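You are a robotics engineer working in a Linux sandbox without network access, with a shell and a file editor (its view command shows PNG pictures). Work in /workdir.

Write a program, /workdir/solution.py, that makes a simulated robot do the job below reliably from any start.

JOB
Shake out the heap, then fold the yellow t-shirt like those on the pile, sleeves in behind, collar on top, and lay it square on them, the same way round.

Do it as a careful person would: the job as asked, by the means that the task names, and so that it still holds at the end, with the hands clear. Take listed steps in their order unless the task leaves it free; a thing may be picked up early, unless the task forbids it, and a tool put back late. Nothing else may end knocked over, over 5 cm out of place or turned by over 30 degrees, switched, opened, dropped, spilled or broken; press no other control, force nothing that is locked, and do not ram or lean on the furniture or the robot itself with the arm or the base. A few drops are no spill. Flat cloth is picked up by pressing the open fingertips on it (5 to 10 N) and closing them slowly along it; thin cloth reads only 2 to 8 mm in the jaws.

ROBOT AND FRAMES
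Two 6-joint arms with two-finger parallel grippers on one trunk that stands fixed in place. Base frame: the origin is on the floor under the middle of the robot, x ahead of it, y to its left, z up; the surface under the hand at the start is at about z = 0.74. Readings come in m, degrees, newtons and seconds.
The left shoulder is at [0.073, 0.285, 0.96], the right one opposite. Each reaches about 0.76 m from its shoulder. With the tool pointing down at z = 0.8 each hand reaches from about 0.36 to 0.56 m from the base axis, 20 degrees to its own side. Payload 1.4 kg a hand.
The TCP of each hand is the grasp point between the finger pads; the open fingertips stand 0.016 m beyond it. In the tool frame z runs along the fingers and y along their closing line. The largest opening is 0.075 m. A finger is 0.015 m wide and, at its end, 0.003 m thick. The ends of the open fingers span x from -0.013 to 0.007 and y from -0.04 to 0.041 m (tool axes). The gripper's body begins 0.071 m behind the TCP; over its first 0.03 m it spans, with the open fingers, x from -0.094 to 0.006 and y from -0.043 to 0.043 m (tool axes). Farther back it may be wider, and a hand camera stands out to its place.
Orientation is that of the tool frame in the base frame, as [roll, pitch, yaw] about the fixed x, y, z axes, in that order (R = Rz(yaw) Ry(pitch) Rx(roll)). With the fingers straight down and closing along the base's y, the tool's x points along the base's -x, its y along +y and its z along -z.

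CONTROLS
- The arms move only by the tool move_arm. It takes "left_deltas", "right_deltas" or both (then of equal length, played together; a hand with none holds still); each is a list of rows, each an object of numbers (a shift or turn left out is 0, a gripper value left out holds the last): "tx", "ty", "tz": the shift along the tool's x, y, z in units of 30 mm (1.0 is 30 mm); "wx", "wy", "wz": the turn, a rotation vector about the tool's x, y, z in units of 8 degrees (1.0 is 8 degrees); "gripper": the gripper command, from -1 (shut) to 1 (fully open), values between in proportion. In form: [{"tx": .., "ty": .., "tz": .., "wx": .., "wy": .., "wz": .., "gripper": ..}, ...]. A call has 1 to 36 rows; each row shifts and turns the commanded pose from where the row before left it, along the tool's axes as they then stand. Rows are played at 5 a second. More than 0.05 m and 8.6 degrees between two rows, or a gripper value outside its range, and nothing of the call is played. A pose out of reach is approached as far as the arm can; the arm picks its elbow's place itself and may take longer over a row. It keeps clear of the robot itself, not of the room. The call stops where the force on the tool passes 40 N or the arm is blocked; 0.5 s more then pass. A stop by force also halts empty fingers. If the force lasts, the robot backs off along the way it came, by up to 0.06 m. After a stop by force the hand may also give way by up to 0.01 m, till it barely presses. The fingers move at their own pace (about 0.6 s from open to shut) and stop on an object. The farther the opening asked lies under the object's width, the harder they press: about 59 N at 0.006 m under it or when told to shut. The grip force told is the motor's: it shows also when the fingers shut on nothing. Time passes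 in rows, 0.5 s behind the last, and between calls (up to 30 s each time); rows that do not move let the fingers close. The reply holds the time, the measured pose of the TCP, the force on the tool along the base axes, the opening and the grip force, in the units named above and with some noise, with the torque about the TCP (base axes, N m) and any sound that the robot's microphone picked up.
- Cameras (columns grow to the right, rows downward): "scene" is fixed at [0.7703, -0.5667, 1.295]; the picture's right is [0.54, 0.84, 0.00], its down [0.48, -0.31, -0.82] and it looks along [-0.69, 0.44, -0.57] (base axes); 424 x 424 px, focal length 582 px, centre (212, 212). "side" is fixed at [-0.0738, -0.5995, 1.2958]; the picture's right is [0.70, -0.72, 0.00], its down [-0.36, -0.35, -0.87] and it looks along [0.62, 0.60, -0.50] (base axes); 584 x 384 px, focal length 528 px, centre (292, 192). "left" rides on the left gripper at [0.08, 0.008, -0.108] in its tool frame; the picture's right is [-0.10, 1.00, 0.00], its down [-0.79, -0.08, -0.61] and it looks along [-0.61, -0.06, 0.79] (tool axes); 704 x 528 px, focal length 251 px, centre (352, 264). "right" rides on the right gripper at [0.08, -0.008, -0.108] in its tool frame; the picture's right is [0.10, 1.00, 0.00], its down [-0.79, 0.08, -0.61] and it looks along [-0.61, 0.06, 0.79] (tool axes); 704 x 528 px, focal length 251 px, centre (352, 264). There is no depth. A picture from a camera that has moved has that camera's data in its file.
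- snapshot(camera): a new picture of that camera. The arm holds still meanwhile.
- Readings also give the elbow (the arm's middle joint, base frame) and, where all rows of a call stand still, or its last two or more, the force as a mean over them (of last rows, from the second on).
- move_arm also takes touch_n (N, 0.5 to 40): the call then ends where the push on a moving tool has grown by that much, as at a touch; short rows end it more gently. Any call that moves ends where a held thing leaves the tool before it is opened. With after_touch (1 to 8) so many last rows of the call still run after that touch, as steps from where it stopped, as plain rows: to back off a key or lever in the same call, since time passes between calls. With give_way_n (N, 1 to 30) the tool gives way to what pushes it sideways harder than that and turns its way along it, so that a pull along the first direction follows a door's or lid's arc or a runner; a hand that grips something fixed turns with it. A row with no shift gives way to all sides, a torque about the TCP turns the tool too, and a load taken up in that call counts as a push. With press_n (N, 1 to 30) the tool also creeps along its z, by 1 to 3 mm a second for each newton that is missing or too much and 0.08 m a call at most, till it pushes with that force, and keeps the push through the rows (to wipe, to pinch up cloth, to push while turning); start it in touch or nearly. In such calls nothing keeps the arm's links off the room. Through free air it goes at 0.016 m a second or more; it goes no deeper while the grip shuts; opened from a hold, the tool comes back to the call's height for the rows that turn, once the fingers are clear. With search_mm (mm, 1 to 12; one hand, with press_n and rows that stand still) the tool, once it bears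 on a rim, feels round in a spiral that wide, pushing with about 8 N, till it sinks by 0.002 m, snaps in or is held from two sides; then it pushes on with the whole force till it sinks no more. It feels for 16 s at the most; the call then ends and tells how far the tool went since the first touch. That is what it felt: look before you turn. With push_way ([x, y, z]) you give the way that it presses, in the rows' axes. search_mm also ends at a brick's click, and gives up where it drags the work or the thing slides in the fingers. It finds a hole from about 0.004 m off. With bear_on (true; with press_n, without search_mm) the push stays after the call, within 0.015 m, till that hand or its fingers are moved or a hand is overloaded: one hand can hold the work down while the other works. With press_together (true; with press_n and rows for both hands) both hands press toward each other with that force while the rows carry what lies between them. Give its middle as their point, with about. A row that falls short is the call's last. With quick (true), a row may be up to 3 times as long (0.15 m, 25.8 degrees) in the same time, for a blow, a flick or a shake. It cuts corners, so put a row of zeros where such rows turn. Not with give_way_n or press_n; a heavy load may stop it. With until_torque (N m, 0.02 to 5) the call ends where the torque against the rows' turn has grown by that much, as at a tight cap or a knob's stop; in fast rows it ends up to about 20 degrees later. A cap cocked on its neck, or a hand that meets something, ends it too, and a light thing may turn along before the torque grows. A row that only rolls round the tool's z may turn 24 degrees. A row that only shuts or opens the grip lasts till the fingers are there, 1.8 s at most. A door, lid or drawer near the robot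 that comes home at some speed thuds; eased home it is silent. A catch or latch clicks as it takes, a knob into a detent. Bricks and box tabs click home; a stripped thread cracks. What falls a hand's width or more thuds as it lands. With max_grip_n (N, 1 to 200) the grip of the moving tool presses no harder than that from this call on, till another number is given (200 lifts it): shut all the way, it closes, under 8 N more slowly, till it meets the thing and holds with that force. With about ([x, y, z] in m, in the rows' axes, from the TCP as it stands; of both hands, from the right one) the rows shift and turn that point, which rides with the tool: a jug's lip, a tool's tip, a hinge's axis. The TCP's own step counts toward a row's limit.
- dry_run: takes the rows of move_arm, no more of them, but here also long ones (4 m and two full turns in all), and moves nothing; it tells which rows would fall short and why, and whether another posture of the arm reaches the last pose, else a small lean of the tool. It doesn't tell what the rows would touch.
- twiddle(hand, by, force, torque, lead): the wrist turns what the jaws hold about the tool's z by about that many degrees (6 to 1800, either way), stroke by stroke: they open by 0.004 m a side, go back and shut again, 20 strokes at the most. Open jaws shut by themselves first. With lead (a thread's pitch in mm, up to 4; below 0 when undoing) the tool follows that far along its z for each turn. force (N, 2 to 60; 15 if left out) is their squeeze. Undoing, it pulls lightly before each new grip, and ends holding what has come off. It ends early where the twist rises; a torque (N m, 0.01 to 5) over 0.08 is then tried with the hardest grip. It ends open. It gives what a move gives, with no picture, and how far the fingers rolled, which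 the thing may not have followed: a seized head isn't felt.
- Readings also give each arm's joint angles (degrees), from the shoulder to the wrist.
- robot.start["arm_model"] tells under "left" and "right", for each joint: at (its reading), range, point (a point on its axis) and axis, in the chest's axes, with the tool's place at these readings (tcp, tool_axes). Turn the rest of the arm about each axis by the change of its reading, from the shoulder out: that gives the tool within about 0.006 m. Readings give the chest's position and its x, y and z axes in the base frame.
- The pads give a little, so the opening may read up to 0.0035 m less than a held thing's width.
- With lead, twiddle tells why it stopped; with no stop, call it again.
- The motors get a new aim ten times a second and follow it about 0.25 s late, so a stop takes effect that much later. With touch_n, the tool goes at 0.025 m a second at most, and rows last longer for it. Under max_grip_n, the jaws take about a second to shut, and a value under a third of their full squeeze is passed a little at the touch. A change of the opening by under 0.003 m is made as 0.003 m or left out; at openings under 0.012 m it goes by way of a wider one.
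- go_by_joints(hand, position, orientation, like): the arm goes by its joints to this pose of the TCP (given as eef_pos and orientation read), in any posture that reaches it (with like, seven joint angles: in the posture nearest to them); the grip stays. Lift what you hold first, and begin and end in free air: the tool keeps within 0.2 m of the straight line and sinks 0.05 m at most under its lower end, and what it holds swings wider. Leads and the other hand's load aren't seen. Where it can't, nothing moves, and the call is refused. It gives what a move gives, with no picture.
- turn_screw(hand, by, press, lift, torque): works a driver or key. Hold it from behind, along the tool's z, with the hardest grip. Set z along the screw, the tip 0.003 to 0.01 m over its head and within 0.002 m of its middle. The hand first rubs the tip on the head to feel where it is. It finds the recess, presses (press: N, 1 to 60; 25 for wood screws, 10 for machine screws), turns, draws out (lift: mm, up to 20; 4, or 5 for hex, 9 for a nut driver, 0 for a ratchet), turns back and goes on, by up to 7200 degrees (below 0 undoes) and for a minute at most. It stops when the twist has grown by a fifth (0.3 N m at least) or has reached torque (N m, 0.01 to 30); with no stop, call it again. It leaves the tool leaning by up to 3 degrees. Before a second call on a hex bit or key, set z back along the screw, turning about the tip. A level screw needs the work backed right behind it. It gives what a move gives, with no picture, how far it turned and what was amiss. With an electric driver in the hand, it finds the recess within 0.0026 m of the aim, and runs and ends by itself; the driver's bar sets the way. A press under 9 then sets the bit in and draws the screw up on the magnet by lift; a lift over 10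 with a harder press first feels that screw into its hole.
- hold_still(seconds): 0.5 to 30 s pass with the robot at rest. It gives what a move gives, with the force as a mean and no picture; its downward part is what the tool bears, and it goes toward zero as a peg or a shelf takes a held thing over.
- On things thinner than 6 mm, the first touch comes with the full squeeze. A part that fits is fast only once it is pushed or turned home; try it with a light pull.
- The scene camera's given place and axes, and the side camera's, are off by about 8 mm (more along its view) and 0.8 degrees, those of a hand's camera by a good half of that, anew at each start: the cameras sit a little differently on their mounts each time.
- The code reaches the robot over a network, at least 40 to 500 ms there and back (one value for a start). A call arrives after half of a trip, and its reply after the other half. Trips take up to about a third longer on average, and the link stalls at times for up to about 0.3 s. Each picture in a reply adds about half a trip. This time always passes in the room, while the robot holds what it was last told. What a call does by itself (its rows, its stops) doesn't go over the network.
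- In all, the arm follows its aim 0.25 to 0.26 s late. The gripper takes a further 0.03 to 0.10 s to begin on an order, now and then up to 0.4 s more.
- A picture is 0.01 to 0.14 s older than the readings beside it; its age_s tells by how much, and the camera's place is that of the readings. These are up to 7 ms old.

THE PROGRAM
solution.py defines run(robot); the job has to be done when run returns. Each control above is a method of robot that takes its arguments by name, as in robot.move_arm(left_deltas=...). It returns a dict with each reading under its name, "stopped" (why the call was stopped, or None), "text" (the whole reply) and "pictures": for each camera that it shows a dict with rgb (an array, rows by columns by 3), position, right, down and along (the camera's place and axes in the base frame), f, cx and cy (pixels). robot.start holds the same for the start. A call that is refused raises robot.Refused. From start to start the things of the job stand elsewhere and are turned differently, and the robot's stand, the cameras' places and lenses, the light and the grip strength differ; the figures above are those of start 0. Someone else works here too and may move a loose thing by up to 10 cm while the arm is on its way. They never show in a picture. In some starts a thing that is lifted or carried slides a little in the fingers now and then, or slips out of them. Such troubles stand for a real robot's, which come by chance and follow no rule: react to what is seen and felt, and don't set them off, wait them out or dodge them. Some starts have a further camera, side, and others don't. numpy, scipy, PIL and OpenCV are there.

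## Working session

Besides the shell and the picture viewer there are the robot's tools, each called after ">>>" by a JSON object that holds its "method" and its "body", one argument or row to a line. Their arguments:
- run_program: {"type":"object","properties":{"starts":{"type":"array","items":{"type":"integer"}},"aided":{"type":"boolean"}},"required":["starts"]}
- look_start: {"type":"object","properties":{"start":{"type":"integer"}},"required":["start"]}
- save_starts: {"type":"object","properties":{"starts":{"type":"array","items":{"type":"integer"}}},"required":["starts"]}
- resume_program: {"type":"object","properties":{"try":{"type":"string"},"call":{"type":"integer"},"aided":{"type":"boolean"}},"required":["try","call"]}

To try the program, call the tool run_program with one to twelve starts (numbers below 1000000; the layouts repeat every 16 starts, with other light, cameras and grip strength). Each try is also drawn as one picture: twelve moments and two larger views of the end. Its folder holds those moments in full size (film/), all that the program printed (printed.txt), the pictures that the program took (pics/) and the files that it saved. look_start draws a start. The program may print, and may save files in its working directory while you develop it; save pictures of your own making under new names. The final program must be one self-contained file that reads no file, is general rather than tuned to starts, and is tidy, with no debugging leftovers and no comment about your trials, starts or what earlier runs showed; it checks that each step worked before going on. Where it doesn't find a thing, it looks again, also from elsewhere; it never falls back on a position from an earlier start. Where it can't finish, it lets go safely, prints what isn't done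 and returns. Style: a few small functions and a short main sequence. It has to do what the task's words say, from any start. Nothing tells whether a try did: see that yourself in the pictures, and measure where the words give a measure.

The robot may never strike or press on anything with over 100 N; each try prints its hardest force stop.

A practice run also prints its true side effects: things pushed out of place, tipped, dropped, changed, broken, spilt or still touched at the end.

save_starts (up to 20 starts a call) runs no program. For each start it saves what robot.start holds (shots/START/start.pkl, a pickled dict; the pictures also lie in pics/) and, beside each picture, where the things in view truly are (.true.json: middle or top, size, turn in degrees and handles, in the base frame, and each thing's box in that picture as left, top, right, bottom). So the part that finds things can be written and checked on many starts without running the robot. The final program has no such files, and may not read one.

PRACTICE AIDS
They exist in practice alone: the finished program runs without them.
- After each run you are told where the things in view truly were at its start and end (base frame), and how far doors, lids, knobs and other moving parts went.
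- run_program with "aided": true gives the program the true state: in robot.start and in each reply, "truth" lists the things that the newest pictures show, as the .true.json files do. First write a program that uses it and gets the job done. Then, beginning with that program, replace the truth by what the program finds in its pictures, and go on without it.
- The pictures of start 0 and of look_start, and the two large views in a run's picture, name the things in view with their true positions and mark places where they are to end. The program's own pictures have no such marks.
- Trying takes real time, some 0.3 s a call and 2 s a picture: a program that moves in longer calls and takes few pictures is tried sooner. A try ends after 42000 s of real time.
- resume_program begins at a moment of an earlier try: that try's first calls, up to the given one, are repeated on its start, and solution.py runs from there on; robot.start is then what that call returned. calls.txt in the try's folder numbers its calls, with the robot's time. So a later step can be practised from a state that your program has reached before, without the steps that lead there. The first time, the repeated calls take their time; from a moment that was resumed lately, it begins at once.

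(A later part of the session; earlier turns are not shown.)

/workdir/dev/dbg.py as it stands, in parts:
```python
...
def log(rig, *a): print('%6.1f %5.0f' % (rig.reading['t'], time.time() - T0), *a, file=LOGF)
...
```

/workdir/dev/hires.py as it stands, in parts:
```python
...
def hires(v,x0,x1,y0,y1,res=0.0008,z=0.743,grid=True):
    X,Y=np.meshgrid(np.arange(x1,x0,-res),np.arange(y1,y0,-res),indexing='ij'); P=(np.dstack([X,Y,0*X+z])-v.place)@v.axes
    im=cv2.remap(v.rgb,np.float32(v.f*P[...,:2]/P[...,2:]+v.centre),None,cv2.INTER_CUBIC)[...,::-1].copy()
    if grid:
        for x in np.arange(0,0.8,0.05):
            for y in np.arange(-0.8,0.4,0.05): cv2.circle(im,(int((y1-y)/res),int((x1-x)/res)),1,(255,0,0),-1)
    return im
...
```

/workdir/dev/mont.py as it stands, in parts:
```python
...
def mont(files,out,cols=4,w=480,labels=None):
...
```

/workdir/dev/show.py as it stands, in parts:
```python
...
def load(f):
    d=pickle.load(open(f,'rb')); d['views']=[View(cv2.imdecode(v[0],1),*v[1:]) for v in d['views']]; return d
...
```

```bash
cd /workdir; cat src/c_calib.py src/d_see.py dev/dbg.py dev/exp2.py dev/show.py dev/dry.py
```

```text
# ---------------------------------------------------------------- self-calibration

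ERROR_SPREAD = np.array([1.5, 0.4, 0.4, 2, 2, 2.5] + [0.004] * 3 + [0.3] * 3)
GRIPPER_OUTLINE = np.array([[-0.33, -0.24], [-0.9, 0.3], [-0.62, 0.8], [-0.5, 1.1], [0.5, 1.1], [0.62, 0.8],
                            [0.9, 0.3], [0.33, -0.24], [0.13, -0.2], [0.13, 0.25], [-0.13, 0.25], [-0.13, -0.2]])


def gripper_mask(view):
    """The part of a hand camera's picture that its own open gripper may cover."""
    mask = np.zeros(view.rgb.shape[:2], np.uint8)
    return cv2.fillPoly(mask, [np.int32(GRIPPER_OUTLINE * view.f + view.centre)], 1) > 0


def landmarks(view):
    grey = cv2.cvtColor(view.rgb, cv2.COLOR_RGB2GRAY)
    sift = cv2.SIFT_create(1200, contrastThreshold=0.02, enable_precise_upscale=True)
    points, looks = sift.detectAndCompute(grey, np.uint8(~gripper_mask(view)))
    if len(points) < 2:
        return np.zeros((2, 2)), np.zeros((2, 128), np.float32)
    return (np.array([p.pt for p in points]) - view.centre) / view.f, np.sqrt(looks / looks.sum(1, keepdims=True))


def shared_rays(a, b, most=60):
    """Rays to the landmarks that two pictures share."""
    distance = np.sqrt(np.maximum(2 - 2 * a[1] @ b[1].T, 0))
    best, nearest = distance.argmin(1), np.partition(distance, 1, axis=1)
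    sure = (nearest[:, 0] < 0.75 * nearest[:, 1]) & (distance.argmin(0)[best] == np.arange(len(best)))
    pairs = np.hstack([a[0][sure], b[0][best[sure]]])
    if len(pairs) < 15:
        return pairs[:0]
    fitting = cv2.findEssentialMat(pairs[:, :2].copy(), pairs[:, 2:].copy(), np.eye(3), cv2.RANSAC, 0.999, 0.004)[1]
    if fitting is None or fitting.sum() < 12:
        return pairs[:0]
    return np.random.default_rng(0).permutation(pairs[fitting.ravel() > 0])[:most]


def fit_errors(rig, shots):
    """Find the joint zeros and camera mounts under which the rays of all pictures meet."""
    marks = [landmarks(rig.view(shot)) for shot in shots]
    found = [(i, j, shared_rays(marks[i], marks[j])) for i, j in itertools.combinations(range(len(shots)), 2)]
    first, second = (np.concatenate([np.full(len(f[2]), f[k]) for f in found]) for k in (0, 1))
    pairs = np.vstack([f[2] for f in found])
    rays = [np.c_[pairs[:, k:k + 2], np.ones(len(pairs))] for k in (0, 2)]

    def misses(x, scale):
        errors = dict(zip(HANDS, x.reshape(2, 12) * ERROR_SPREAD))
        places, axes = map(np.array, zip(*(rig.camera(hand, q, errors[hand]) for hand, q, _ in shots)))
        a, b = np.einsum("nij,nj->ni", axes[first], rays[0]), np.einsum("nij,nj->ni", axes[second], rays[1])
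        base = places[second] - places[first]
        across_a, across_b = np.cross(base, a), np.cross(base, b)
        miss = (across_a * b).sum(1) / np.sqrt((across_a ** 2 + across_b ** 2).sum(1)) / scale
        return np.r_[0.3 * miss / np.sqrt(1 + miss ** 2 / 4), x]

    x = np.zeros(24)
    for scale in (0.03, 0.008, 0.002):
        x = least_squares(misses, x, args=(scale,), max_nfev=8).x
    rig.errors = dict(zip(HANDS, x.reshape(2, 12) * ERROR_SPREAD))
    return int(np.sum(np.abs(misses(x, 0.002)[:-24]) < 0.4))


SURVEY = [([0.30, 0.30, 1.20, 55, 0, -30], [0.30, -0.30, 1.20, 55, 0, 0]),
          ([0.44, 0.02, 0.97, 15, 0, 50], [0.42, -0.42, 0.97, 10, 0, 55]),
          ([0.27, -0.05, 0.93, 20, -15, 70], [0.27, -0.50, 0.93, 20, -15, 60]),
          ([0.42, 0.12, 1.15, 40, -25, 20], [0.42, -0.27, 1.15, 40, -25, 20]),
          ([0.28, 0.22, 0.92, 10, 20, -30], [0.29, -0.17, 0.94, 10, 20, -30]),
          ([0.47, 0.25, 0.92, 25, 15, -55], [0.47, -0.15, 0.96, 30, 15, -55]),
          ([0.26, 0.06, 1.15, 27, 11, -110], [0.29, -0.43, 1.13, 22, 26, -110])]


def calibrate(rig):
    shots = [rig.snapshot(hand) for hand in HANDS]
    for poses in SURVEY:
        rig.move(dict(zip(HANDS, poses)))
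        shots += [rig.snapshot(hand) for hand in HANDS]
    agreeing = fit_errors(rig, shots)
    for hand in HANDS:
        rig.pose[hand] = pose_of(hand, *rig.true_tool(hand))
    return agreeing


# ---------------------------------------------------------------- seeing
# Pictures are redrawn as maps of the table top: rows run along x and columns along y.

CELL = 0.002
MAP_CORNER, MAP_SHAPE = np.array([0.0, -0.8]), (400, 620)


def to_table(cells):
    return MAP_CORNER + CELL * np.asarray(cells)


def to_cells(points):
    return (np.asarray(points) - MAP_CORNER) / CELL


def table_map(view, height=TABLE):
    """The picture as seen from above at this height, and where the table is really in sight."""
    points = np.dstack([to_table(np.indices(MAP_SHAPE).transpose(1, 2, 0)), np.full(MAP_SHAPE, height)])
    seen = np.float32((points - view.place) @ view.axes)
    pixels = np.float32(view.f * seen[..., :2] / np.maximum(seen[..., 2:], 1e-3) + view.centre)
    free = np.uint8(~gripper_mask(view) | (view.rgb.max(2) > 110) | shirt_colour(view.rgb))
    free = cv2.erode(free, np.ones((5, 5)))
    return cv2.remap(view.rgb, pixels, None, cv2.INTER_LINEAR), cv2.remap(free, pixels, None, cv2.INTER_NEAREST) > 0


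def shirt_colour(rgb):
    hue, saturation, value = cv2.split(cv2.cvtColor(cv2.GaussianBlur(rgb, (3, 3), 0), cv2.COLOR_RGB2HSV))
    return (hue >= 11) & (hue <= 29) & (saturation > 135) & (value > 25)


def largest_patch(mask):
    count, labels, stats, _ = cv2.connectedComponentsWithStats(np.uint8(mask), connectivity=4)
    return labels == 1 + stats[1:, cv2.CC_STAT_AREA].argmax() if count > 1 else np.zeros_like(mask)


# ================= dev only
import pickle, time, traceback, os
LOGF = open('log.txt', 'w', buffering=1); T0 = time.time(); DUMPN = [0]
np.set_printoptions(precision=3, suppress=True, linewidth=170)
def log(rig, *a): print('%6.1f %5.0f' % (rig.reading['t'], time.time() - T0), *a, file=LOGF)
def tshirt(r):
    for t in r.get('truth') or []:
        if t['name'].startswith('yellow'): return t
def dump(rig, tag, views=(), fixed=False, truth=None):
    DUMPN[0] += 1; name = 'd%02d_%s' % (DUMPN[0], tag); ims = []
    if fixed:
        for c in ('scene', 'side'):
            if c in rig.robot.start['pictures']:
                s = rig.robot.snapshot(camera=c); ims.append(s['pictures'][c]['rgb']); truth = tshirt(s) or truth
        cv2.imwrite(name + '.jpg', np.hstack([np.pad(i, ((0, 424 - i.shape[0]), (0, 0), (0, 0))) for i in ims])[..., ::-1])
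    if views: pickle.dump(dict(views=[(cv2.imencode('.png', v.rgb)[1],) + tuple(v[1:]) for v in views], truth=truth), open(name + '.pkl', 'wb'))
    if truth: log(rig, name, 'open', truth['lies_open'], 'own', truth['own_corners'], 'neck', truth['neck'], 'top', truth['top_z'])
    return truth

OVER = {'right': np.array([0.29, -0.43, 1.13, 22, 26, -110]), 'left': np.array([0.38, -0.03, 1.13, 28, -30, 105])}
def pinch_pose(hand, point, z=TABLE):
    for tilt in range(0, 44, 2):
        axes = turn('z', heading(point - SHOULDER[hand][:2])) @ turn('y', -tilt) @ DOWN
        pose = pose_of(hand, np.array([*point, z]) - axes @ [-0.003, 0, 0.016], axes)
        if in_reach(hand, pose) and in_reach(hand, pose + [0, 0, .08, 0, 0, 0]): return pose
def up(d): return np.array([0, 0, d, 0, 0, 0])
def pinch(rig, pts, opening):
    poses = {h: pinch_pose(h, np.array(p[:2])) for h, p in pts.items()}
    if any(p is None for p in poses.values()): raise Interrupted('out of reach %s' % pts)
    rig.move({**{h: p + up(.09) for h, p in poses.items()}, **{h + '_opening': opening for h in poses}},
             {h: p + up(.01) for h, p in poses.items()}, {**{h: p + up(-.009) for h, p in poses.items()}, 'rows': 2})
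    log(rig, 'pressed', [(h, round((rig.true_tool(h)[0][2] - poses[h][2]) * 1e3, 1), rig.reading[h + '_wrist_force']) for h in poses])
    rig.move({**{h + '_opening': 0 for h in poses}, 'rows': 5}, {'rows': 1})
    log(rig, 'shut', [(h, rig.width(h), rig.reading[h + '_gripper_force']) for h in poses])
def look(rig, hand):
    s = rig.robot.snapshot(camera=hand); rig.last_truth = tshirt(s)
    return rig.view((hand, rig.read_joints(hand), s['pictures'][hand]))
def tip(view, direction, inset=0.018):
    rgb, seen = table_map(view); m = largest_patch(shirt_colour(rgb) & seen); P = to_table(np.argwhere(m))
    far = P[(P @ direction).argmax()]; near = P[np.linalg.norm(P - far, axis=1) < 0.04].mean(0)
    return far + inset * (near - far) / np.linalg.norm(near - far)
def held(rig, t, hand):
    if t: log(rig, 'held by', hand, rig.width(hand), 'dist to own corners', np.linalg.norm(np.array(t['own_corners']) - rig.true_tool(hand)[0], axis=1), 'tcp', rig.true_tool(hand)[0])
def shake(rig, hands):
    top = {h: rig.pose[h].copy() for h in hands}; low = {h: top[h] + up(-0.11) for h in hands}
    rig.move(*[low, {}, top, {}] * 2, quick=True)
def stretch(rig, most):
    f0 = None
    while rig.pose['left'][1] - rig.pose['right'][1] < most:
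        f = (rig.reading['right_wrist_force'][1] - rig.reading['left_wrist_force'][1]) / 2
        log(rig, 'stretch', round(rig.pose['left'][1] - rig.pose['right'][1], 3), round(f, 1), rig.true_tool('left')[0][1] - rig.true_tool('right')[0][1])
        if f > 3: break
        rig.move({'right': rig.pose['right'] - [0, .025, 0, 0, 0, 0]})
    rig.move({'right': rig.pose['right'] + [0, .012, 0, 0, 0, 0]})
def lay(rig, yl, depth):
    d = rig.pose['left'][1] - rig.pose['right'][1]
    at = lambda x, z, t: {'left': [x, yl, z, t, 0, 0], 'right': [x, yl - d, z, t, 0, 0]}
    rig.move(at(0.53, TABLE + depth + 0.03, 50), at(0.5, TABLE + depth - 0.05, 50), at(0.23, TABLE + 0.04, 25))
    rig.move({'left_opening': .05, 'right_opening': .05, 'rows': 2}, {'rows': 1}, {h: rig.pose[h] + up(0.15) for h in HANDS})
def overview(rig, tag):
    rig.move({**OVER, 'left_opening': .075, 'right_opening': .075}); views = [look(rig, h) for h in HANDS]
    return views, dump(rig, tag, views, truth=rig.last_truth)
def main(rig):
    robot = rig.robot; k = int(robot.start['pictures']['right']['rgb'][::7, ::7].sum()) % 6
    opening = (0.035, 0.05, 0.07)[k % 3]; log(rig, 'variant', k, opening)
    log(rig, 'cal', calibrate(rig), rig.errors)
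    pile = [t for t in robot.start['truth'] if 'pink' in t['name']][0]['centre']; yl = pile[1] - 0.19
    dump(rig, 'pile', [look(rig, 'left')])
    views, t = overview(rig, 'heap')
    rig.move({'left': [0.3, 0.15, 1.0, 10, 0, 0]})
    pinch(rig, {'right': tip(views[1], np.array([-0.6, -0.8]))}, opening)
    rig.move({'right': [0.36, yl - 0.05, 1.42, 80, 0, 0]}); shake(rig, ['right'])
    t = dump(rig, 'hang1', fixed=True); held(rig, t, 'right')
    low = min(c[2] for c in t['own_corners']) if t else 0.9; length = 1.42 - low
    rig.move({'right': [0.36, yl - 0.02, TABLE + length + 0.01, 60, 0, 0]}, {'right': [0.34, yl - 0.3, TABLE + length - 0.22, 30, 0, 0], 'left': [0.27, yl + 0.04, 1.0, 5, 0, 30]})
    v = look(rig, 'left'); dump(rig, 'tipA', [v], truth=rig.last_truth)
    pinch(rig, {'left': tip(v, np.array([0, 1.]))}, opening)
    rig.move({'right_opening': 0.075, 'rows': 2}, {'right': [0.25, -0.58, 1.0, 10, 0, 0], 'left': rig.pose['left'] + up(0.15)}, {'left': [0.31, -0.19, 1.42, 85, 0, 0]}); shake(rig, ['left'])
    t = dump(rig, 'hang2', fixed=True); held(rig, t, 'left')
    low = min(c[2] for c in t['own_corners']) if t else 0.85; length = 1.42 - low
    rig.move({'left': [0.32, -0.29, TABLE + length + 0.01, 75, 0, 0]}, {'left': [0.34, -0.03, TABLE + length - 0.2, 45, 0, 0]}, {'right': [0.26, -0.36, 1.0, 5, 0, 0]})
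    v = look(rig, 'right'); dump(rig, 'tipB', [v], truth=rig.last_truth)
    pinch(rig, {'right': tip(v, np.array([0, -1.]))}, opening)
    rig.move({'left': [0.36, yl, 1.2, 60, 0, 0], 'right': [0.36, yl - 0.33, 1.2, 60, 0, 0]}); stretch(rig, 0.62); shake(rig, HANDS)
    t = dump(rig, 'hang3', fixed=True); held(rig, t, 'left'); held(rig, t, 'right')
    lay(rig, yl, 0.32)
    views, t = overview(rig, 'diag')
    own = np.array(t['own_corners']); pair = own[:2] if k < 3 else own[2:]; pair = pair[np.argsort(-pair[:, 1])]
    mid = np.array(t['centre']); pts = [p + 0.02 * (mid - p) / np.linalg.norm(mid - p) for p in pair]
    log(rig, 'pair', pair)
    if np.linalg.norm(pts[0] - pts[1]) < 0.2: raise Interrupted('too close')
    pinch(rig, dict(zip(HANDS, pts)), opening)
    rig.move({h: rig.pose[h] + up(.1) for h in HANDS}, {'left': [0.36, yl - .03, 1.32, 70, 0, 0], 'right': [0.36, yl - 0.26, 1.32, 70, 0, 0]}); stretch(rig, 0.62); shake(rig, HANDS)
    t = dump(rig, 'hang4', fixed=True); held(rig, t, 'left'); held(rig, t, 'right')
    lay(rig, yl - .03, 0.44)
    overview(rig, 'flat')
def run(robot):
    rig = Rig(robot)
    try: main(rig)
    except Exception as e:
        log(rig, traceback.format_exc()); print(repr(e)[:150])
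import sys,glob,pickle; sys.path.insert(0,'/workdir/dev')
from mont import mont
exec(''.join(open(f).read() for f in sorted(glob.glob('/workdir/src/[a-d]_*.py'))))
def load(f):
    d=pickle.load(open(f,'rb')); d['views']=[View(cv2.imdecode(v[0],1),*v[1:]) for v in d['views']]; return d
def top(f,crop=(40,360,60,480),k=None,marks=True):
    d=load(f); out=np.zeros(MAP_SHAPE+(3,),np.uint8); got=np.zeros(MAP_SHAPE,bool)
    for v in (d['views'][::-1] if k is None else [d['views'][k]]):
        rgb,seen=table_map(v); out[seen&~got]=rgb[seen&~got]; got|=seen
    out=out[...,::-1].copy(); t=d.get('truth')
    if t and marks:
        for p,c in zip(t['own_corners']+[t['neck']],[(255,0,0),(255,200,0),(0,0,255),(255,0,255),(0,160,0)]): cv2.circle(out,tuple(int(x) for x in to_cells(p[:2])[::-1]),3,c,1)
    return out[crop[0]:crop[1],crop[2]:crop[3]][::-1,::-1].copy()
if __name__=='__main__':
    fs=sys.argv[4:]; mont([top(f) if f.endswith('pkl') else f for f in fs],sys.argv[1],int(sys.argv[2]),int(sys.argv[3]),[f.split('/')[-2][4:]+' '+f.split('/')[-1][:-4] for f in fs])
"""Run solution.py against a kinematic stand-in (no cloth) to catch crashes."""
import pickle,sys,os,numpy as np
from scipy.spatial.transform import Rotation as Rot
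src=open('/workdir/solution.py').read(); st=pickle.load(open('/workdir/shots/%s/start.pkl'%(sys.argv[1] if len(sys.argv)>1 else 0),'rb'))
import json; st['truth']=json.load(open('/workdir/shots/0/pics/000_right.true.json'))['things']
st['truth'][0]['own_corners']=[[.3,-.1,.95],[.3,-.4,.95],[.45,-.1,.95],[.4,-.5,.95]]
os.makedirs('/tmp/dry',exist_ok=True); os.chdir('/tmp/dry'); G={}; exec(compile(src,'solution.py','exec'),G)
class R:
    class Refused(Exception): pass
    start=st; r=dict(st)
    def move_arm(s,quick=False,**kw):
        r=dict(s.r)
        for h in('left','right'):
            p=np.array(r[h+'_eef_pos']); A=Rot.from_euler('xyz',r[h+'_orientation'],degrees=True).as_matrix(); rows=kw.get(h+'_deltas',[]); assert len(rows)<=36
            for w in rows:
                t=np.array([w['tx'],w['ty'],w['tz']])*.03; o=np.array([w['wx'],w['wy'],w['wz']])*8; k=3 if quick else 1
                assert np.linalg.norm(t)<=.05*k and np.linalg.norm(o)<=8.6*k
                p=p+A@t; A=A@Rot.from_rotvec(o,degrees=True).as_matrix()
                q=G['joints_for'](h,G['pose_of'](h,p,A))
                if q[2]<16 or abs(q[3])>88 or abs(q[5])>118: print('limit',h,p.round(2),q.round())
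            r[h+'_eef_pos']=list(p); r[h+'_orientation']=list(Rot.from_matrix(A).as_euler('xyz',degrees=True))
        r['t']+=.2*len(rows)+.7; s.r=r; return r
    def hold_still(s,seconds): return s.r
    def snapshot(s,camera): return dict(pictures={camera:st['pictures'][camera]},truth=st['truth'])
G['fit_errors']=lambda *a:1000
if 'tip' in G: G['tip']=lambda v,d,**k: np.array([.35,-.25+.15*d[1]])
G['run'](R()); print(open('log.txt').read()[-600:])
```

```bash
cd /workdir; ls runs; ls runs/004_start0; cat dev/hires.py dev/mont.py; python3 dev/show.py dev/m1.png 4 420 runs/004_start*/d*_diag.pkl
```

```text
002_start0
003_start0
003_start1
003_start10
003_start11
003_start2
003_start3
003_start4
003_start5
003_start6
003_start7
003_start8
003_start9
004_start0
004_start1
004_start10
004_start11
004_start14
004_start2
004_start3
004_start4
004_start5
004_start6
004_start7
004_start8
calls.txt
d01_pile.pkl
d02_heap.pkl
d03_hang1.jpg
d04_tipA.pkl
d05_hang2.jpg
d06_tipB.pkl
d07_hang3.jpg
d08_diag.pkl
d09_hang4.jpg
d10_flat.pkl
film
film.png
log.txt
pics
printed.txt
solution.py
import sys; sys.path.insert(0,'/workdir/dev')
from show import *
def hires(v,x0,x1,y0,y1,res=0.0008,z=0.743,grid=True):
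    X,Y=np.meshgrid(np.arange(x1,x0,-res),np.arange(y1,y0,-res),indexing='ij'); P=(np.dstack([X,Y,0*X+z])-v.place)@v.axes
    im=cv2.remap(v.rgb,np.float32(v.f*P[...,:2]/P[...,2:]+v.centre),None,cv2.INTER_CUBIC)[...,::-1].copy()
    if grid:
        for x in np.arange(0,0.8,0.05):
            for y in np.arange(-0.8,0.4,0.05): cv2.circle(im,(int((y1-y)/res),int((x1-x)/res)),1,(255,0,0),-1)
    return im
if __name__=='__main__':
    ims=[hires(load(f'runs/004_start{s}/d08_diag.pkl')['views'][1],0.15,0.56,y-0.56,y) for s,y in((0,-0.08),(7,-0.06),(5,-0.1),(3,-0.1))]
    cv2.imwrite('dev/m1.png',np.vstack([np.hstack([i[:512,:700] for i in ims[:2]]),np.hstack([i[:512,:700] for i in ims[2:]])]))
import sys, cv2, numpy as np
def mont(files,out,cols=4,w=480,labels=None):
    ims=[]
    for i,f in enumerate(files):
        im=cv2.imread(f) if isinstance(f,str) else f
        h=int(im.shape[0]*w/im.shape[1]); im=cv2.resize(im,(w,h),interpolation=cv2.INTER_AREA)
        lab=labels[i] if labels else (f[-28:] if isinstance(f,str) else str(i))
        cv2.putText(im,lab,(3,14),0,0.45,(0,0,0),3);cv2.putText(im,lab,(3,14),0,0.45,(0,255,255),1)
        ims.append(im)
    H=max(i.shape[0] for i in ims)
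    ims=[np.pad(i,((0,H-i.shape[0]),(0,0),(0,0))) for i in ims]
    while len(ims)%cols: ims.append(np.zeros_like(ims[0]))
    cv2.imwrite(out,np.vstack([np.hstack(ims[i:i+cols]) for i in range(0,len(ims),cols)]))
if __name__=='__main__':
    mont(sys.argv[4:],sys.argv[1],int(sys.argv[2]),int(sys.argv[3]))
```

View /workdir/dev/m1.png

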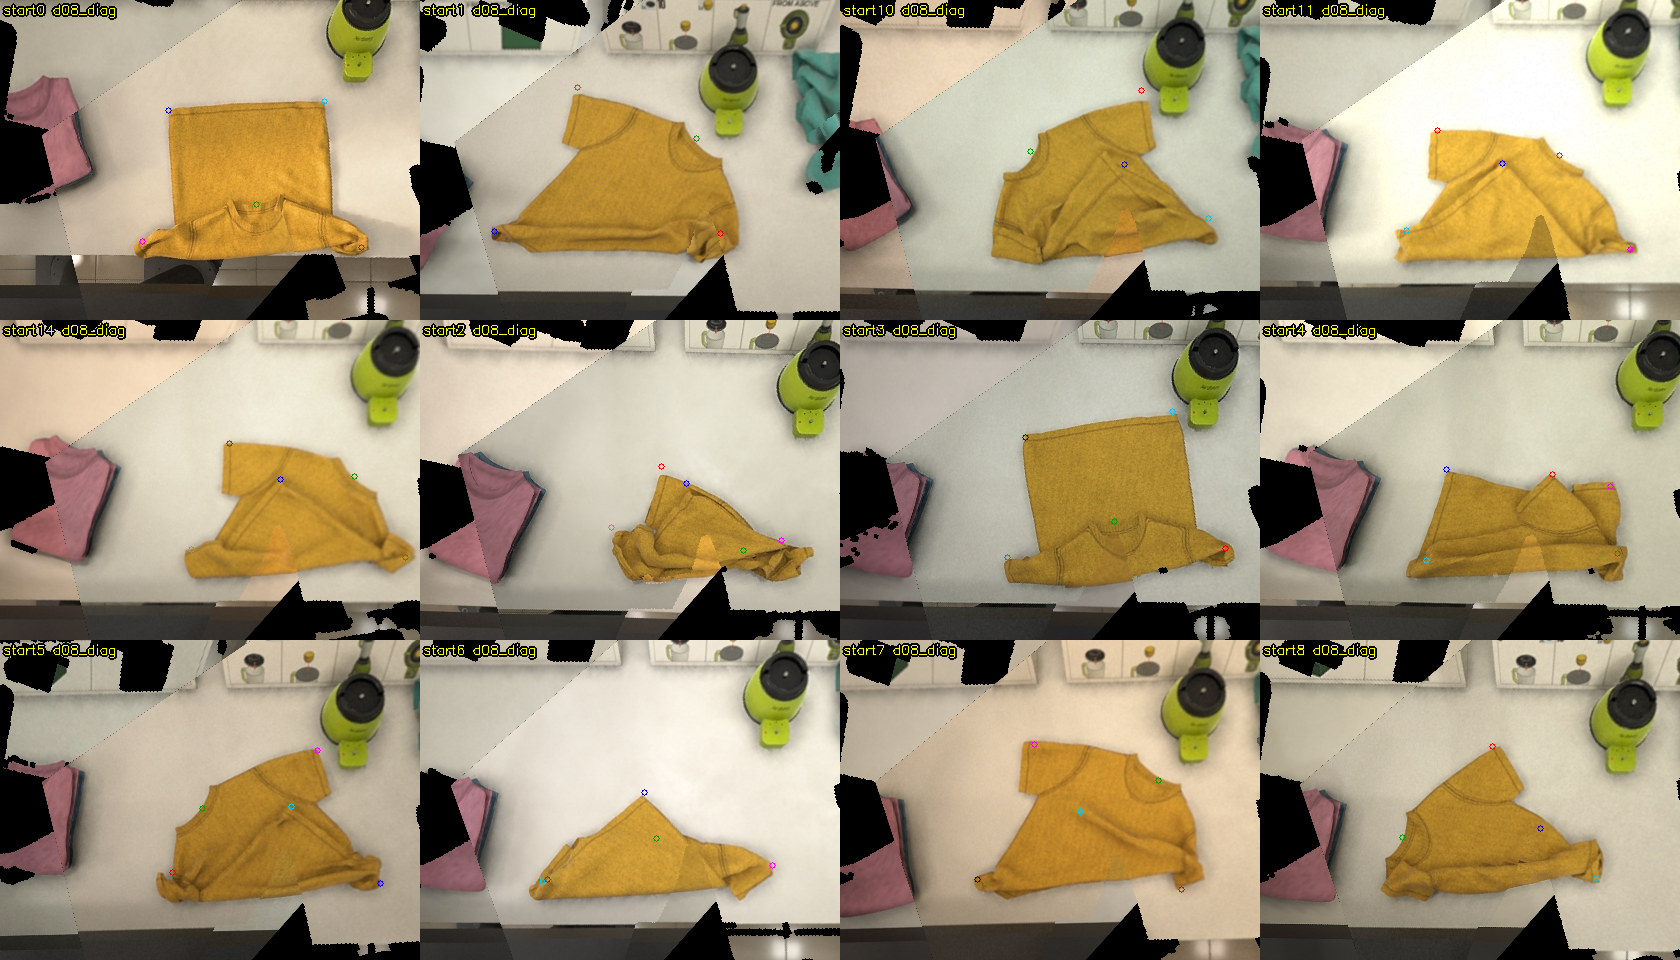

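View /workdir/start0/pics/000_left.png

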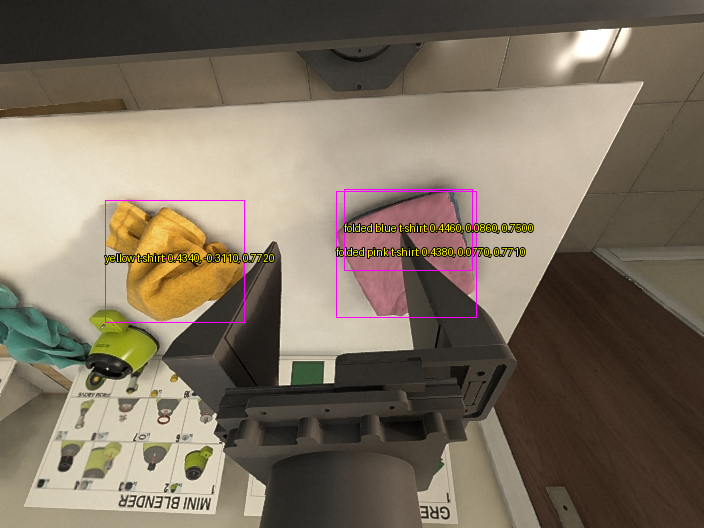

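```bash
cd /workdir; python3 dev/show.py dev/m1.png 4 420 runs/004_start*/d*_flat.pkl; cat > /tmp/p.py <<'E'
import sys; sys.path.insert(0,'/workdir/dev')
from hires import *
import json
ims=[]
for s in (0,1,2,3,4,5,6,7):
    d=load(f'runs/004_start{s}/d01_pile.pkl'); t=[t for t in json.load(open(f'shots/{s}/pics/000_left.true.json'))['things'] if 'pink' in t['name']][0]
    if s<2: print(t)
    c=t['centre']; ims.append(hires(d['views'][0],c[0]-.2,c[0]+.2,c[1]-.2,c[1]+.2,0.001,0.78)[:400,:400])
mont(ims,'dev/m2.png',4,400)
E
python3 /tmp/p.py; for s in 0 3; do grep -v stretch runs/004_start$s/log.txt | tail -8; done
```

```text
{'name': 'folded pink t-shirt', 'centre': [0.438, 0.077, 0.771], 'size': [0.189, 0.229, 0.021], 'yaw': -69.0, 'tilt': 0, 'foot_top_z': [0.761, 0.782], 'box': [336, 191, 476, 317]}
{'name': 'folded pink t-shirt', 'centre': [0.327, 0.176, 0.771], 'size': [0.189, 0.229, 0.021], 'yaw': -118.0, 'tilt': 0, 'foot_top_z': [0.761, 0.782], 'box': [424, 57, 650, 262]}
 134.0  2141 pair [[ 0.238 -0.126  0.746]
 [ 0.225 -0.564  0.761]]
 139.6  2162 pressed [('left', np.float64(2.4), [-0.7, 2.4, 3.1]), ('right', np.float64(-0.4), [0.0, 0.2, 5.4])]
 147.7  2400 shut [('left', 0.0046, 19.5), ('right', 0.0062, 16.7)]
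 161.8  2613 d09_hang4 open 0.19 own [[0.373, -0.195, 1.035], [0.368, -0.501, 1.013], [0.354, -0.544, 1.335], [0.358, -0.154, 1.311]] neck [0.414, -0.369, 1.29] top 1.348
 161.8  2613 held by left 0.0043 dist to own corners [0.287 0.466 0.396 0.009] tcp [ 0.356 -0.148  1.317]
 161.8  2613 held by right 0.0046 dist to own corners [0.45  0.306 0.021 0.393] tcp [ 0.363 -0.547  1.316]
 173.3  2716 d10_flat open 0.58 own [[0.458, -0.214, 0.748], [0.44, -0.524, 0.742], [0.212, -0.58, 0.758], [0.24, -0.14, 0.747]] neck [0.305, -0.374, 0.748] top 0.774
 114.1  1740 pair [[ 0.484 -0.211  0.746]
 [ 0.536 -0.505  0.744]]
 120.2  1758 pressed [('left', np.float64(10.1), [0.8, 0.3, 0.9]), ('right', np.float64(7.1), [-0.6, 1.4, 8.3])]
 132.8  1997 shut [('left', 0.0025, 11.8), ('right', 0.0, 0.2)]
 157.1  2319 d09_hang4 open 0.12 own [[0.362, -0.142, 1.327], [0.322, -0.104, 1.046], [0.422, -0.208, 0.834], [0.295, -0.097, 0.981]] neck [0.385, -0.135, 0.885] top 1.338
 157.1  2319 held by left 0.0025 dist to own corners [0.016 0.275 0.494 0.344] tcp [ 0.359 -0.129  1.317]
 157.1  2319 held by right 0.0 dist to own corners [0.611 0.705 0.733 0.741] tcp [ 0.358 -0.753  1.32 ]
 169.5  2424 d10_flat open 0.3 own [[0.223, -0.12, 0.764], [0.418, -0.096, 0.742], [0.618, -0.2, 0.741], [0.438, -0.16, 0.741]] neck [0.576, -0.144, 0.742] top 0.797
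```

View /workdir/dev/m1.png

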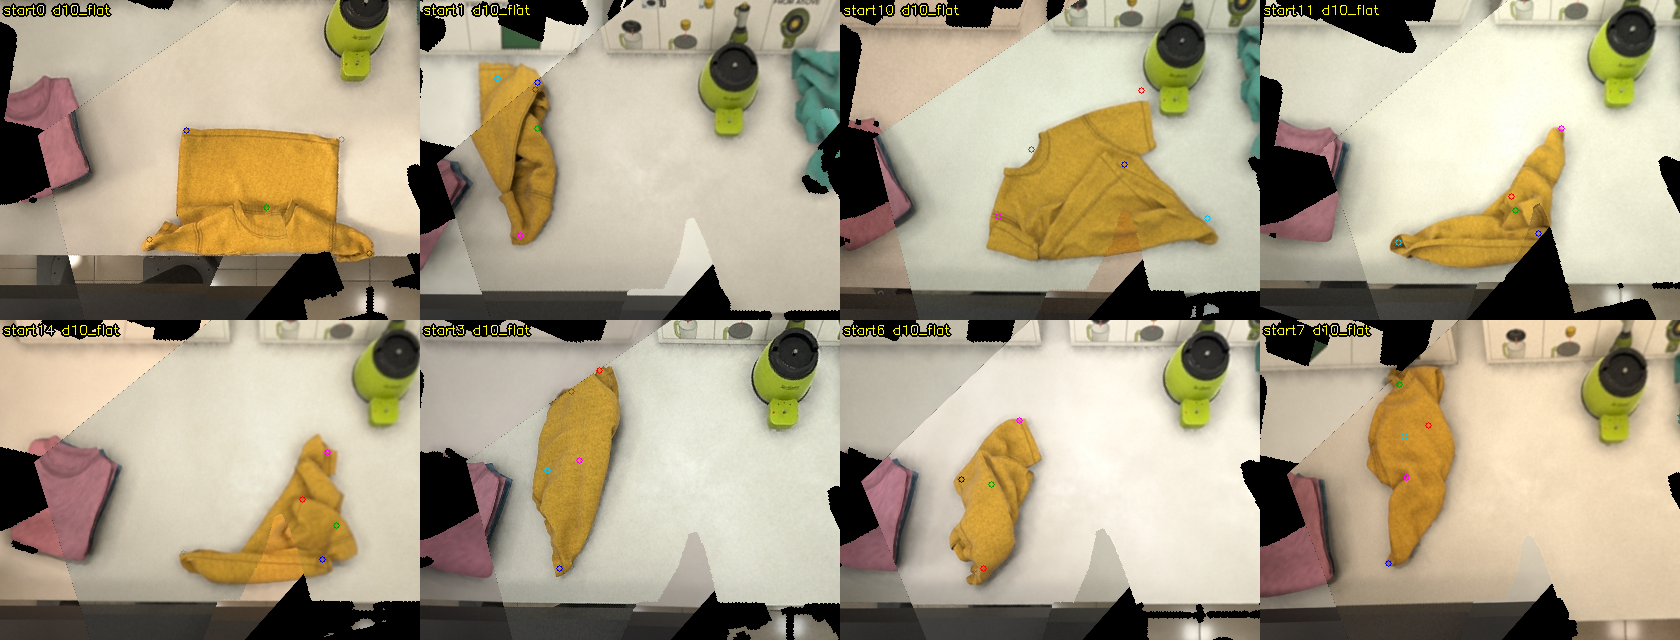

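View /workdir/dev/m2.png

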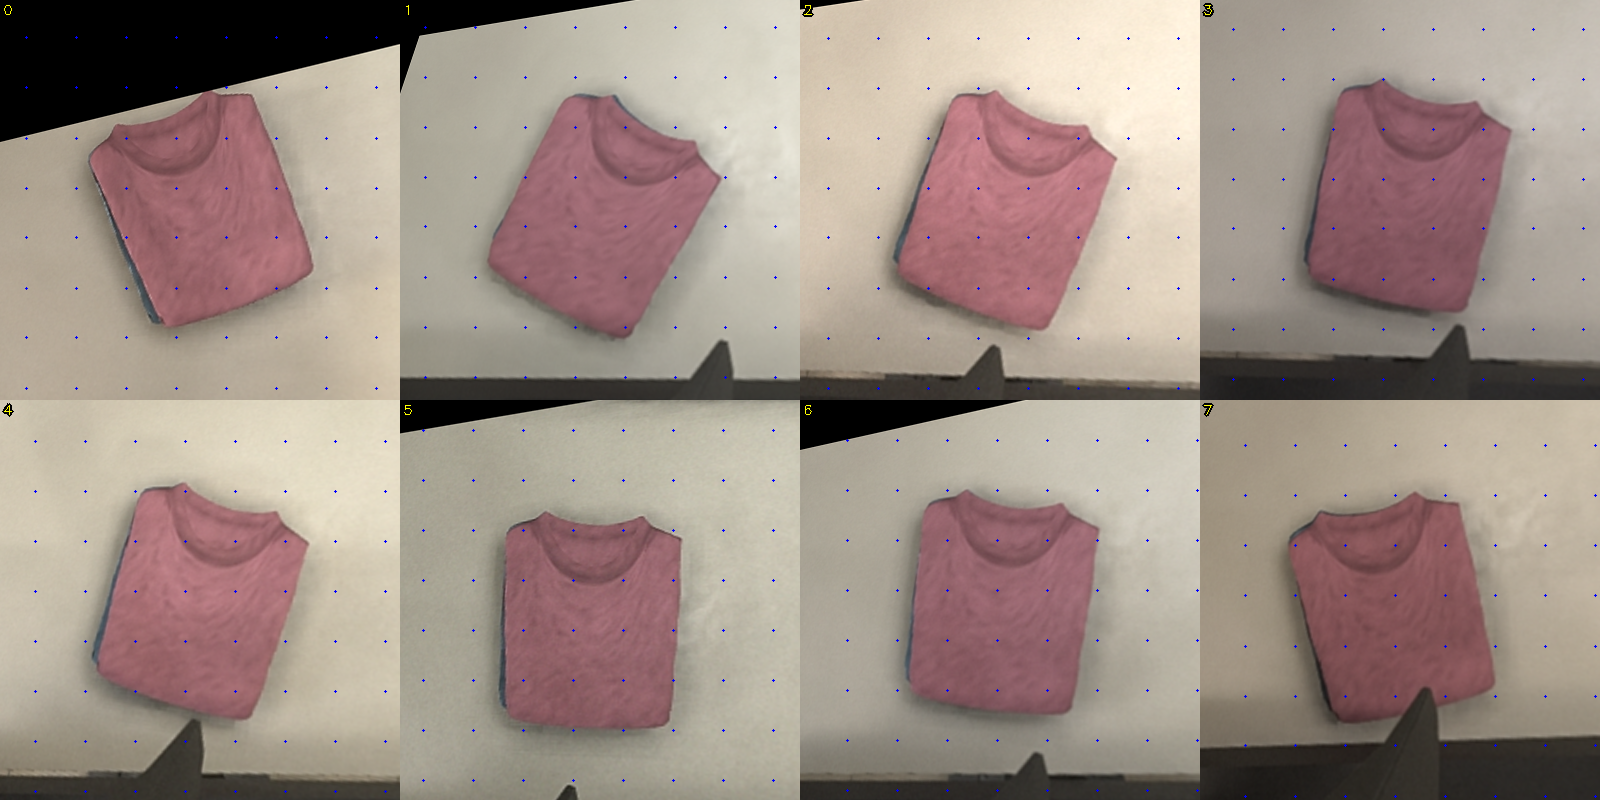

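```bash
cd /workdir; cat > /tmp/p.py <<'E'
import json,glob
for s in range(16):
    T={}
    for f in glob.glob(f'shots/{s}/pics/*.true.json'):
        for t in json.load(open(f))['things']: T[t['name']]=t
    if s==0:
        for k,t in T.items(): print({a:b for a,b in t.items() if a!='box'})
    p=T['folded pink t-shirt']; b=T['folded blue t-shirt']; y=T['yellow t-shirt']
    print(s,'pink',p['centre'][:2],p['yaw']+90,'blue',b['centre'][:2],b['yaw']+90,'heap',y['centre'][:2])
E
python3 /tmp/p.py; python3 - <<'E'
import sys; sys.path.insert(0,'/workdir/dev')
from hires import *
ims=[]
for s,y in((1,-0.05),(10,-0.2),(8,-0.15),(0,-0.08)):
    ims.append(hires(load(f'runs/004_start{s}/d08_diag.pkl')['views'][1],0.17,0.57,y-0.56,y)[:500,:700])
cv2.imwrite('dev/m1.png',np.vstack([np.hstack(ims[:2]),np.hstack(ims[2:])]))
E
```

```text
{'name': 'yellow t-shirt', 'centre': [0.434, -0.311, 0.772], 'corners': [[0.317, -0.358, 0.748], [0.39, -0.409, 0.742], [0.534, -0.24, 0.744], [0.485, -0.21, 0.744]], 'top_z': 0.851, 'own_corners': [[0.43, -0.232, 0.741], [0.438, -0.304, 0.741], [0.336, -0.36, 0.741], [0.511, -0.256, 0.741]], 'lies_open': 0.2, 'neck': [0.412, -0.395, 0.745]}
{'name': 'folded pink t-shirt', 'centre': [0.438, 0.077, 0.771], 'size': [0.189, 0.229, 0.021], 'yaw': -69.0, 'tilt': 0, 'foot_top_z': [0.761, 0.782]}
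{'name': 'folded blue t-shirt', 'centre': [0.446, 0.086, 0.75], 'size': [0.189, 0.229, 0.021], 'yaw': -72.0, 'tilt': 0, 'foot_top_z': [0.738, 0.762]}
0 pink [0.438, 0.077] 21.0 blue [0.446, 0.086] 18.0 heap [0.434, -0.311]
1 pink [0.327, 0.176] -28.0 blue [0.336, 0.18] -31.0 heap [0.334, -0.211]
2 pink [0.338, 0.029] -19.0 blue [0.347, 0.031] -22.0 heap [0.362, -0.358]
3 pink [0.329, 0.084] -12.0 blue [0.339, 0.082] -14.0 heap [0.384, -0.311]
4 pink [0.341, 0.036] -16.0 blue [0.351, 0.037] -19.0 heap [0.362, -0.358]
5 pink [0.381, 0.074] -4.0 blue [0.391, 0.073] -6.0 heap [0.312, -0.308]
6 pink [0.34, 0.098] -7.0 blue [0.35, 0.094] -10.0 heap [0.366, -0.305]
7 pink [0.296, 0.096] 11.0 blue [0.306, 0.108] 9.0 heap [0.334, -0.311]
8 pink [0.312, 0.086] -6.0 blue [0.322, 0.083] -9.0 heap [0.338, -0.308]
9 pink [0.382, 0.174] 25.0 blue [0.39, 0.18] 22.0 heap [0.334, -0.211]
10 pink [0.364, 0.12] 32.0 blue [0.37, 0.125] 30.0 heap [0.388, -0.258]
11 pink [0.358, 0.084] -9.0 blue [0.367, 0.081] -12.0 heap [0.366, -0.305]
12 pink [0.32, 0.077] -18.0 blue [0.329, 0.079] -21.0 heap [0.334, -0.311]
13 pink [0.361, 0.183] 5.0 blue [0.373, 0.191] 2.0 heap [0.312, -0.208]
14 pink [0.361, 0.026] -15.0 blue [0.371, 0.026] -18.0 heap [0.366, -0.355]
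15 pink [0.328, 0.091] -13.0 blue [0.338, 0.09] -16.0 heap [0.312, -0.308]
```

View /workdir/dev/m1.png

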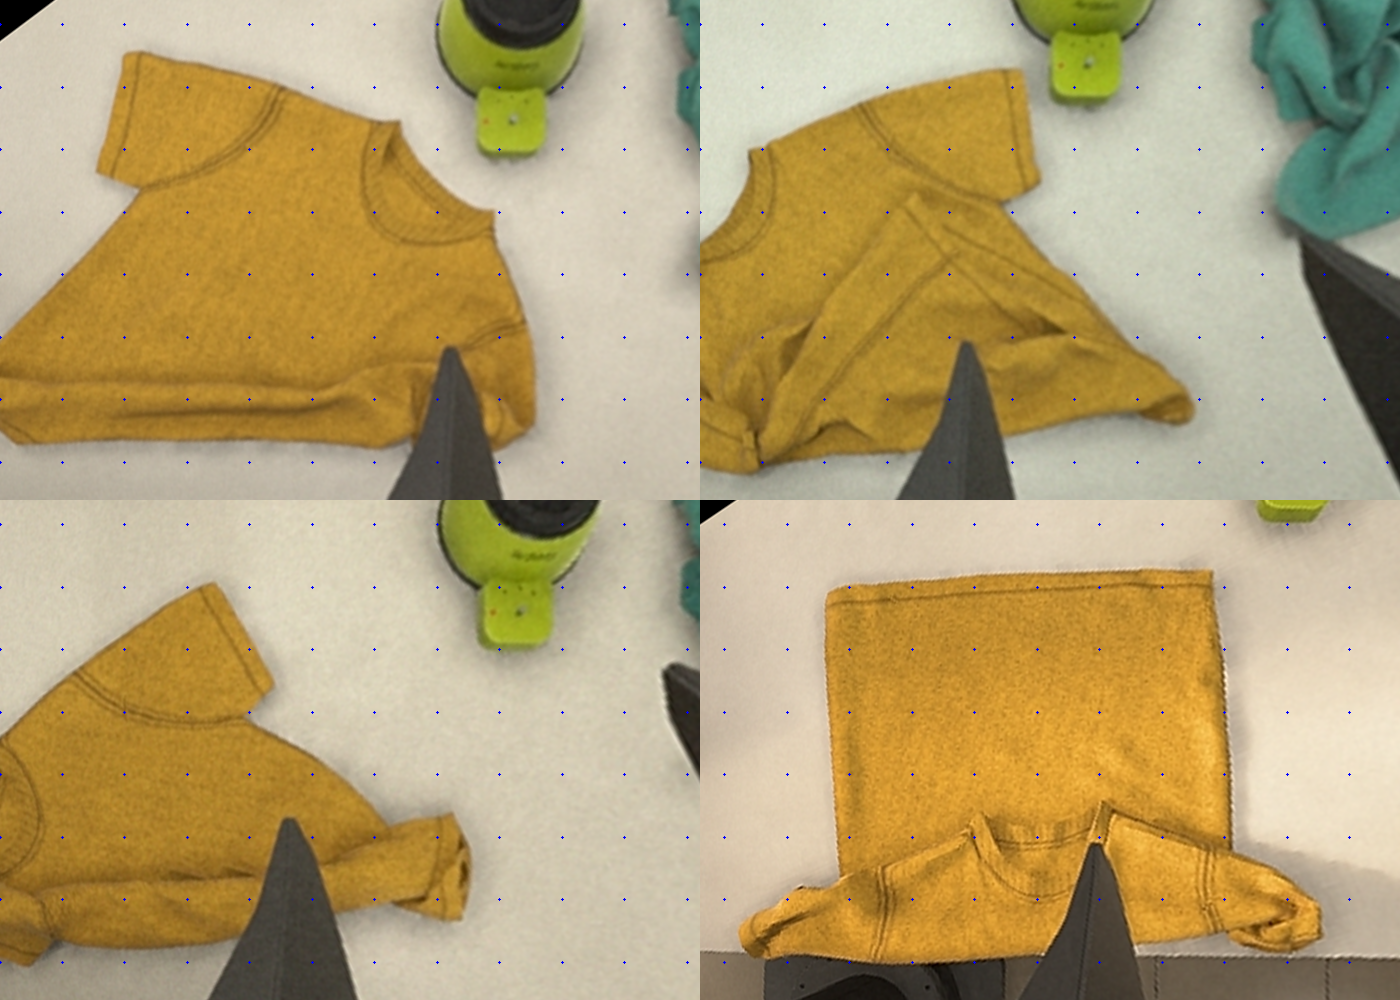

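```bash
cd /workdir; for s in 0 1 2 3 4 5 6 7 8 10 11 14; do python3 - $s <<'E'
import sys,re
s=sys.argv[1]; L=open(f'runs/004_start{s}/log.txt').read()
print(s,re.search(r'variant \d (\S+)',L).group(1),'shut',[re.findall(r"'(l|r)\w+', (\S+),",l) for l in L.split('\n') if ' shut ' in l],'held',re.findall(r'held by \w+ (\S+)',L))
E
done | tr -d "'(),"; cat runs/004_start7/calls.txt | cut -c1-110 | sed -n '24,75p'; python3 dev/mont.py dev/m1.png 3 560 runs/004_start{0,1,7,10,8,5}/d07_hang3.jpg runs/004_start{0,1,7}/d05_hang2.jpg
```

```text
0 0.07 shut [[r 0.0051] [l 0.0054] [r 0.0057] [l 0.0046 r 0.0062]] held [0.0049 0.0054 0.0054 0.0054 0.0043 0.0046]
1 0.035 shut [[r 0.0034] [l 0.0027] [r 0.002] [l 0.0016 r 0.0]] held [0.0032 0.0025 0.0025 0.002 0.0016 0.0]
2 0.07 shut [[r 0.0046] [l 0.0065] [r 0.0073]] held [0.0044 0.0065 0.0065 0.0071]
3 0.05 shut [[r 0.0039] [l 0.0035] [r 0.0046] [l 0.0025 r 0.0]] held [0.0037 0.0035 0.0035 0.0046 0.0025 0.0]
4 0.07 shut [[r 0.0055] [l 0.0052] [r 0.0057]] held [0.0052 0.0049 0.0049 0.0055]
5 0.035 shut [[r 0.0086] [l 0.0038] [r 0.0078]] held [0.0049 0.0038 0.0038 0.0035]
6 0.07 shut [[r 0.0046] [l 0.0056] [r 0.0057] [l 0.0066 r 0.0]] held [0.0042 0.0053 0.0053 0.0048 0.0065 0.0]
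7 0.035 shut [[r 0.0034] [l 0.0032] [r 0.0078] [l 0.002 r 0.0]] held [0.0031 0.0031 0.0031 0.0046 0.002 0.0]
8 0.05 shut [[r 0.0048] [l 0.0077] [r 0.0043]] held [0.0046 0.0075 0.0075 0.0043]
10 0.035 shut [[r 0.0069] [l 0.0033] [r 0.003] [l 0.0 r 0.0]] held [0.004 0.0033 0.003 0.0026 0.0 0.0]
11 0.05 shut [[r 0.0074] [l 0.0042] [r 0.0035] [l 0.0032 r 0.007]] held [0.0035 0.0042 0.0042 0.0032 0.0029 0.007]
14 0.07 shut [[r 0.0044] [l 0.0048] [r 0.0054] [l 0.0048 r 0.0068]] held [0.0041 0.0048 0.0048 0.0034 0.0048 0.0065]
24 28.9 s snapshot
25 36.5 s move_arm
26 36.7 s snapshot
27 37.0 s snapshot
28 40.9 s move_arm
29 46.7 s move_arm
30 49.3 s move_arm
31 53.0 s move_arm
32 56.5 s move_arm
33 56.7 s snapshot
34 57.0 s snapshot
35 60.7 s move_arm
36 60.9 s snapshot
37 63.6 s move_arm
38 66.3 s move_arm
39 71.6 s move_arm
40 74.5 s move_arm
41 74.8 s snapshot
42 75.0 s snapshot
43 80.2 s move_arm
44 80.4 s snapshot
45 82.9 s move_arm
46 90.0 s move_arm
47 92.7 s move_arm
48 93.7 s move_arm
49 94.8 s move_arm
50 95.8 s move_arm
51 96.7 s move_arm
52 97.6 s move_arm
53 98.5 s move_arm
54 101.0 s move_arm
55 101.2 s snapshot
56 101.5 s snapshot
57 105.5 s move_arm
58 108.3 s move_arm
59 112.7 s move_arm
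60 112.9 s snapshot
61 113.2 s snapshot
62 119.0 s move_arm
63 126.5 s move_arm
64 130.1 s move_arm
65 131.0 s move_arm
66 131.9 s move_arm
67 132.8 s move_arm
68 133.9 s move_arm
69 134.8 s move_arm
70 135.9 s move_arm
71 136.9 s move_arm
72 137.9 s move_arm
73 138.8 s move_arm
74 139.7 s move_arm
75 140.8 s move_arm
```

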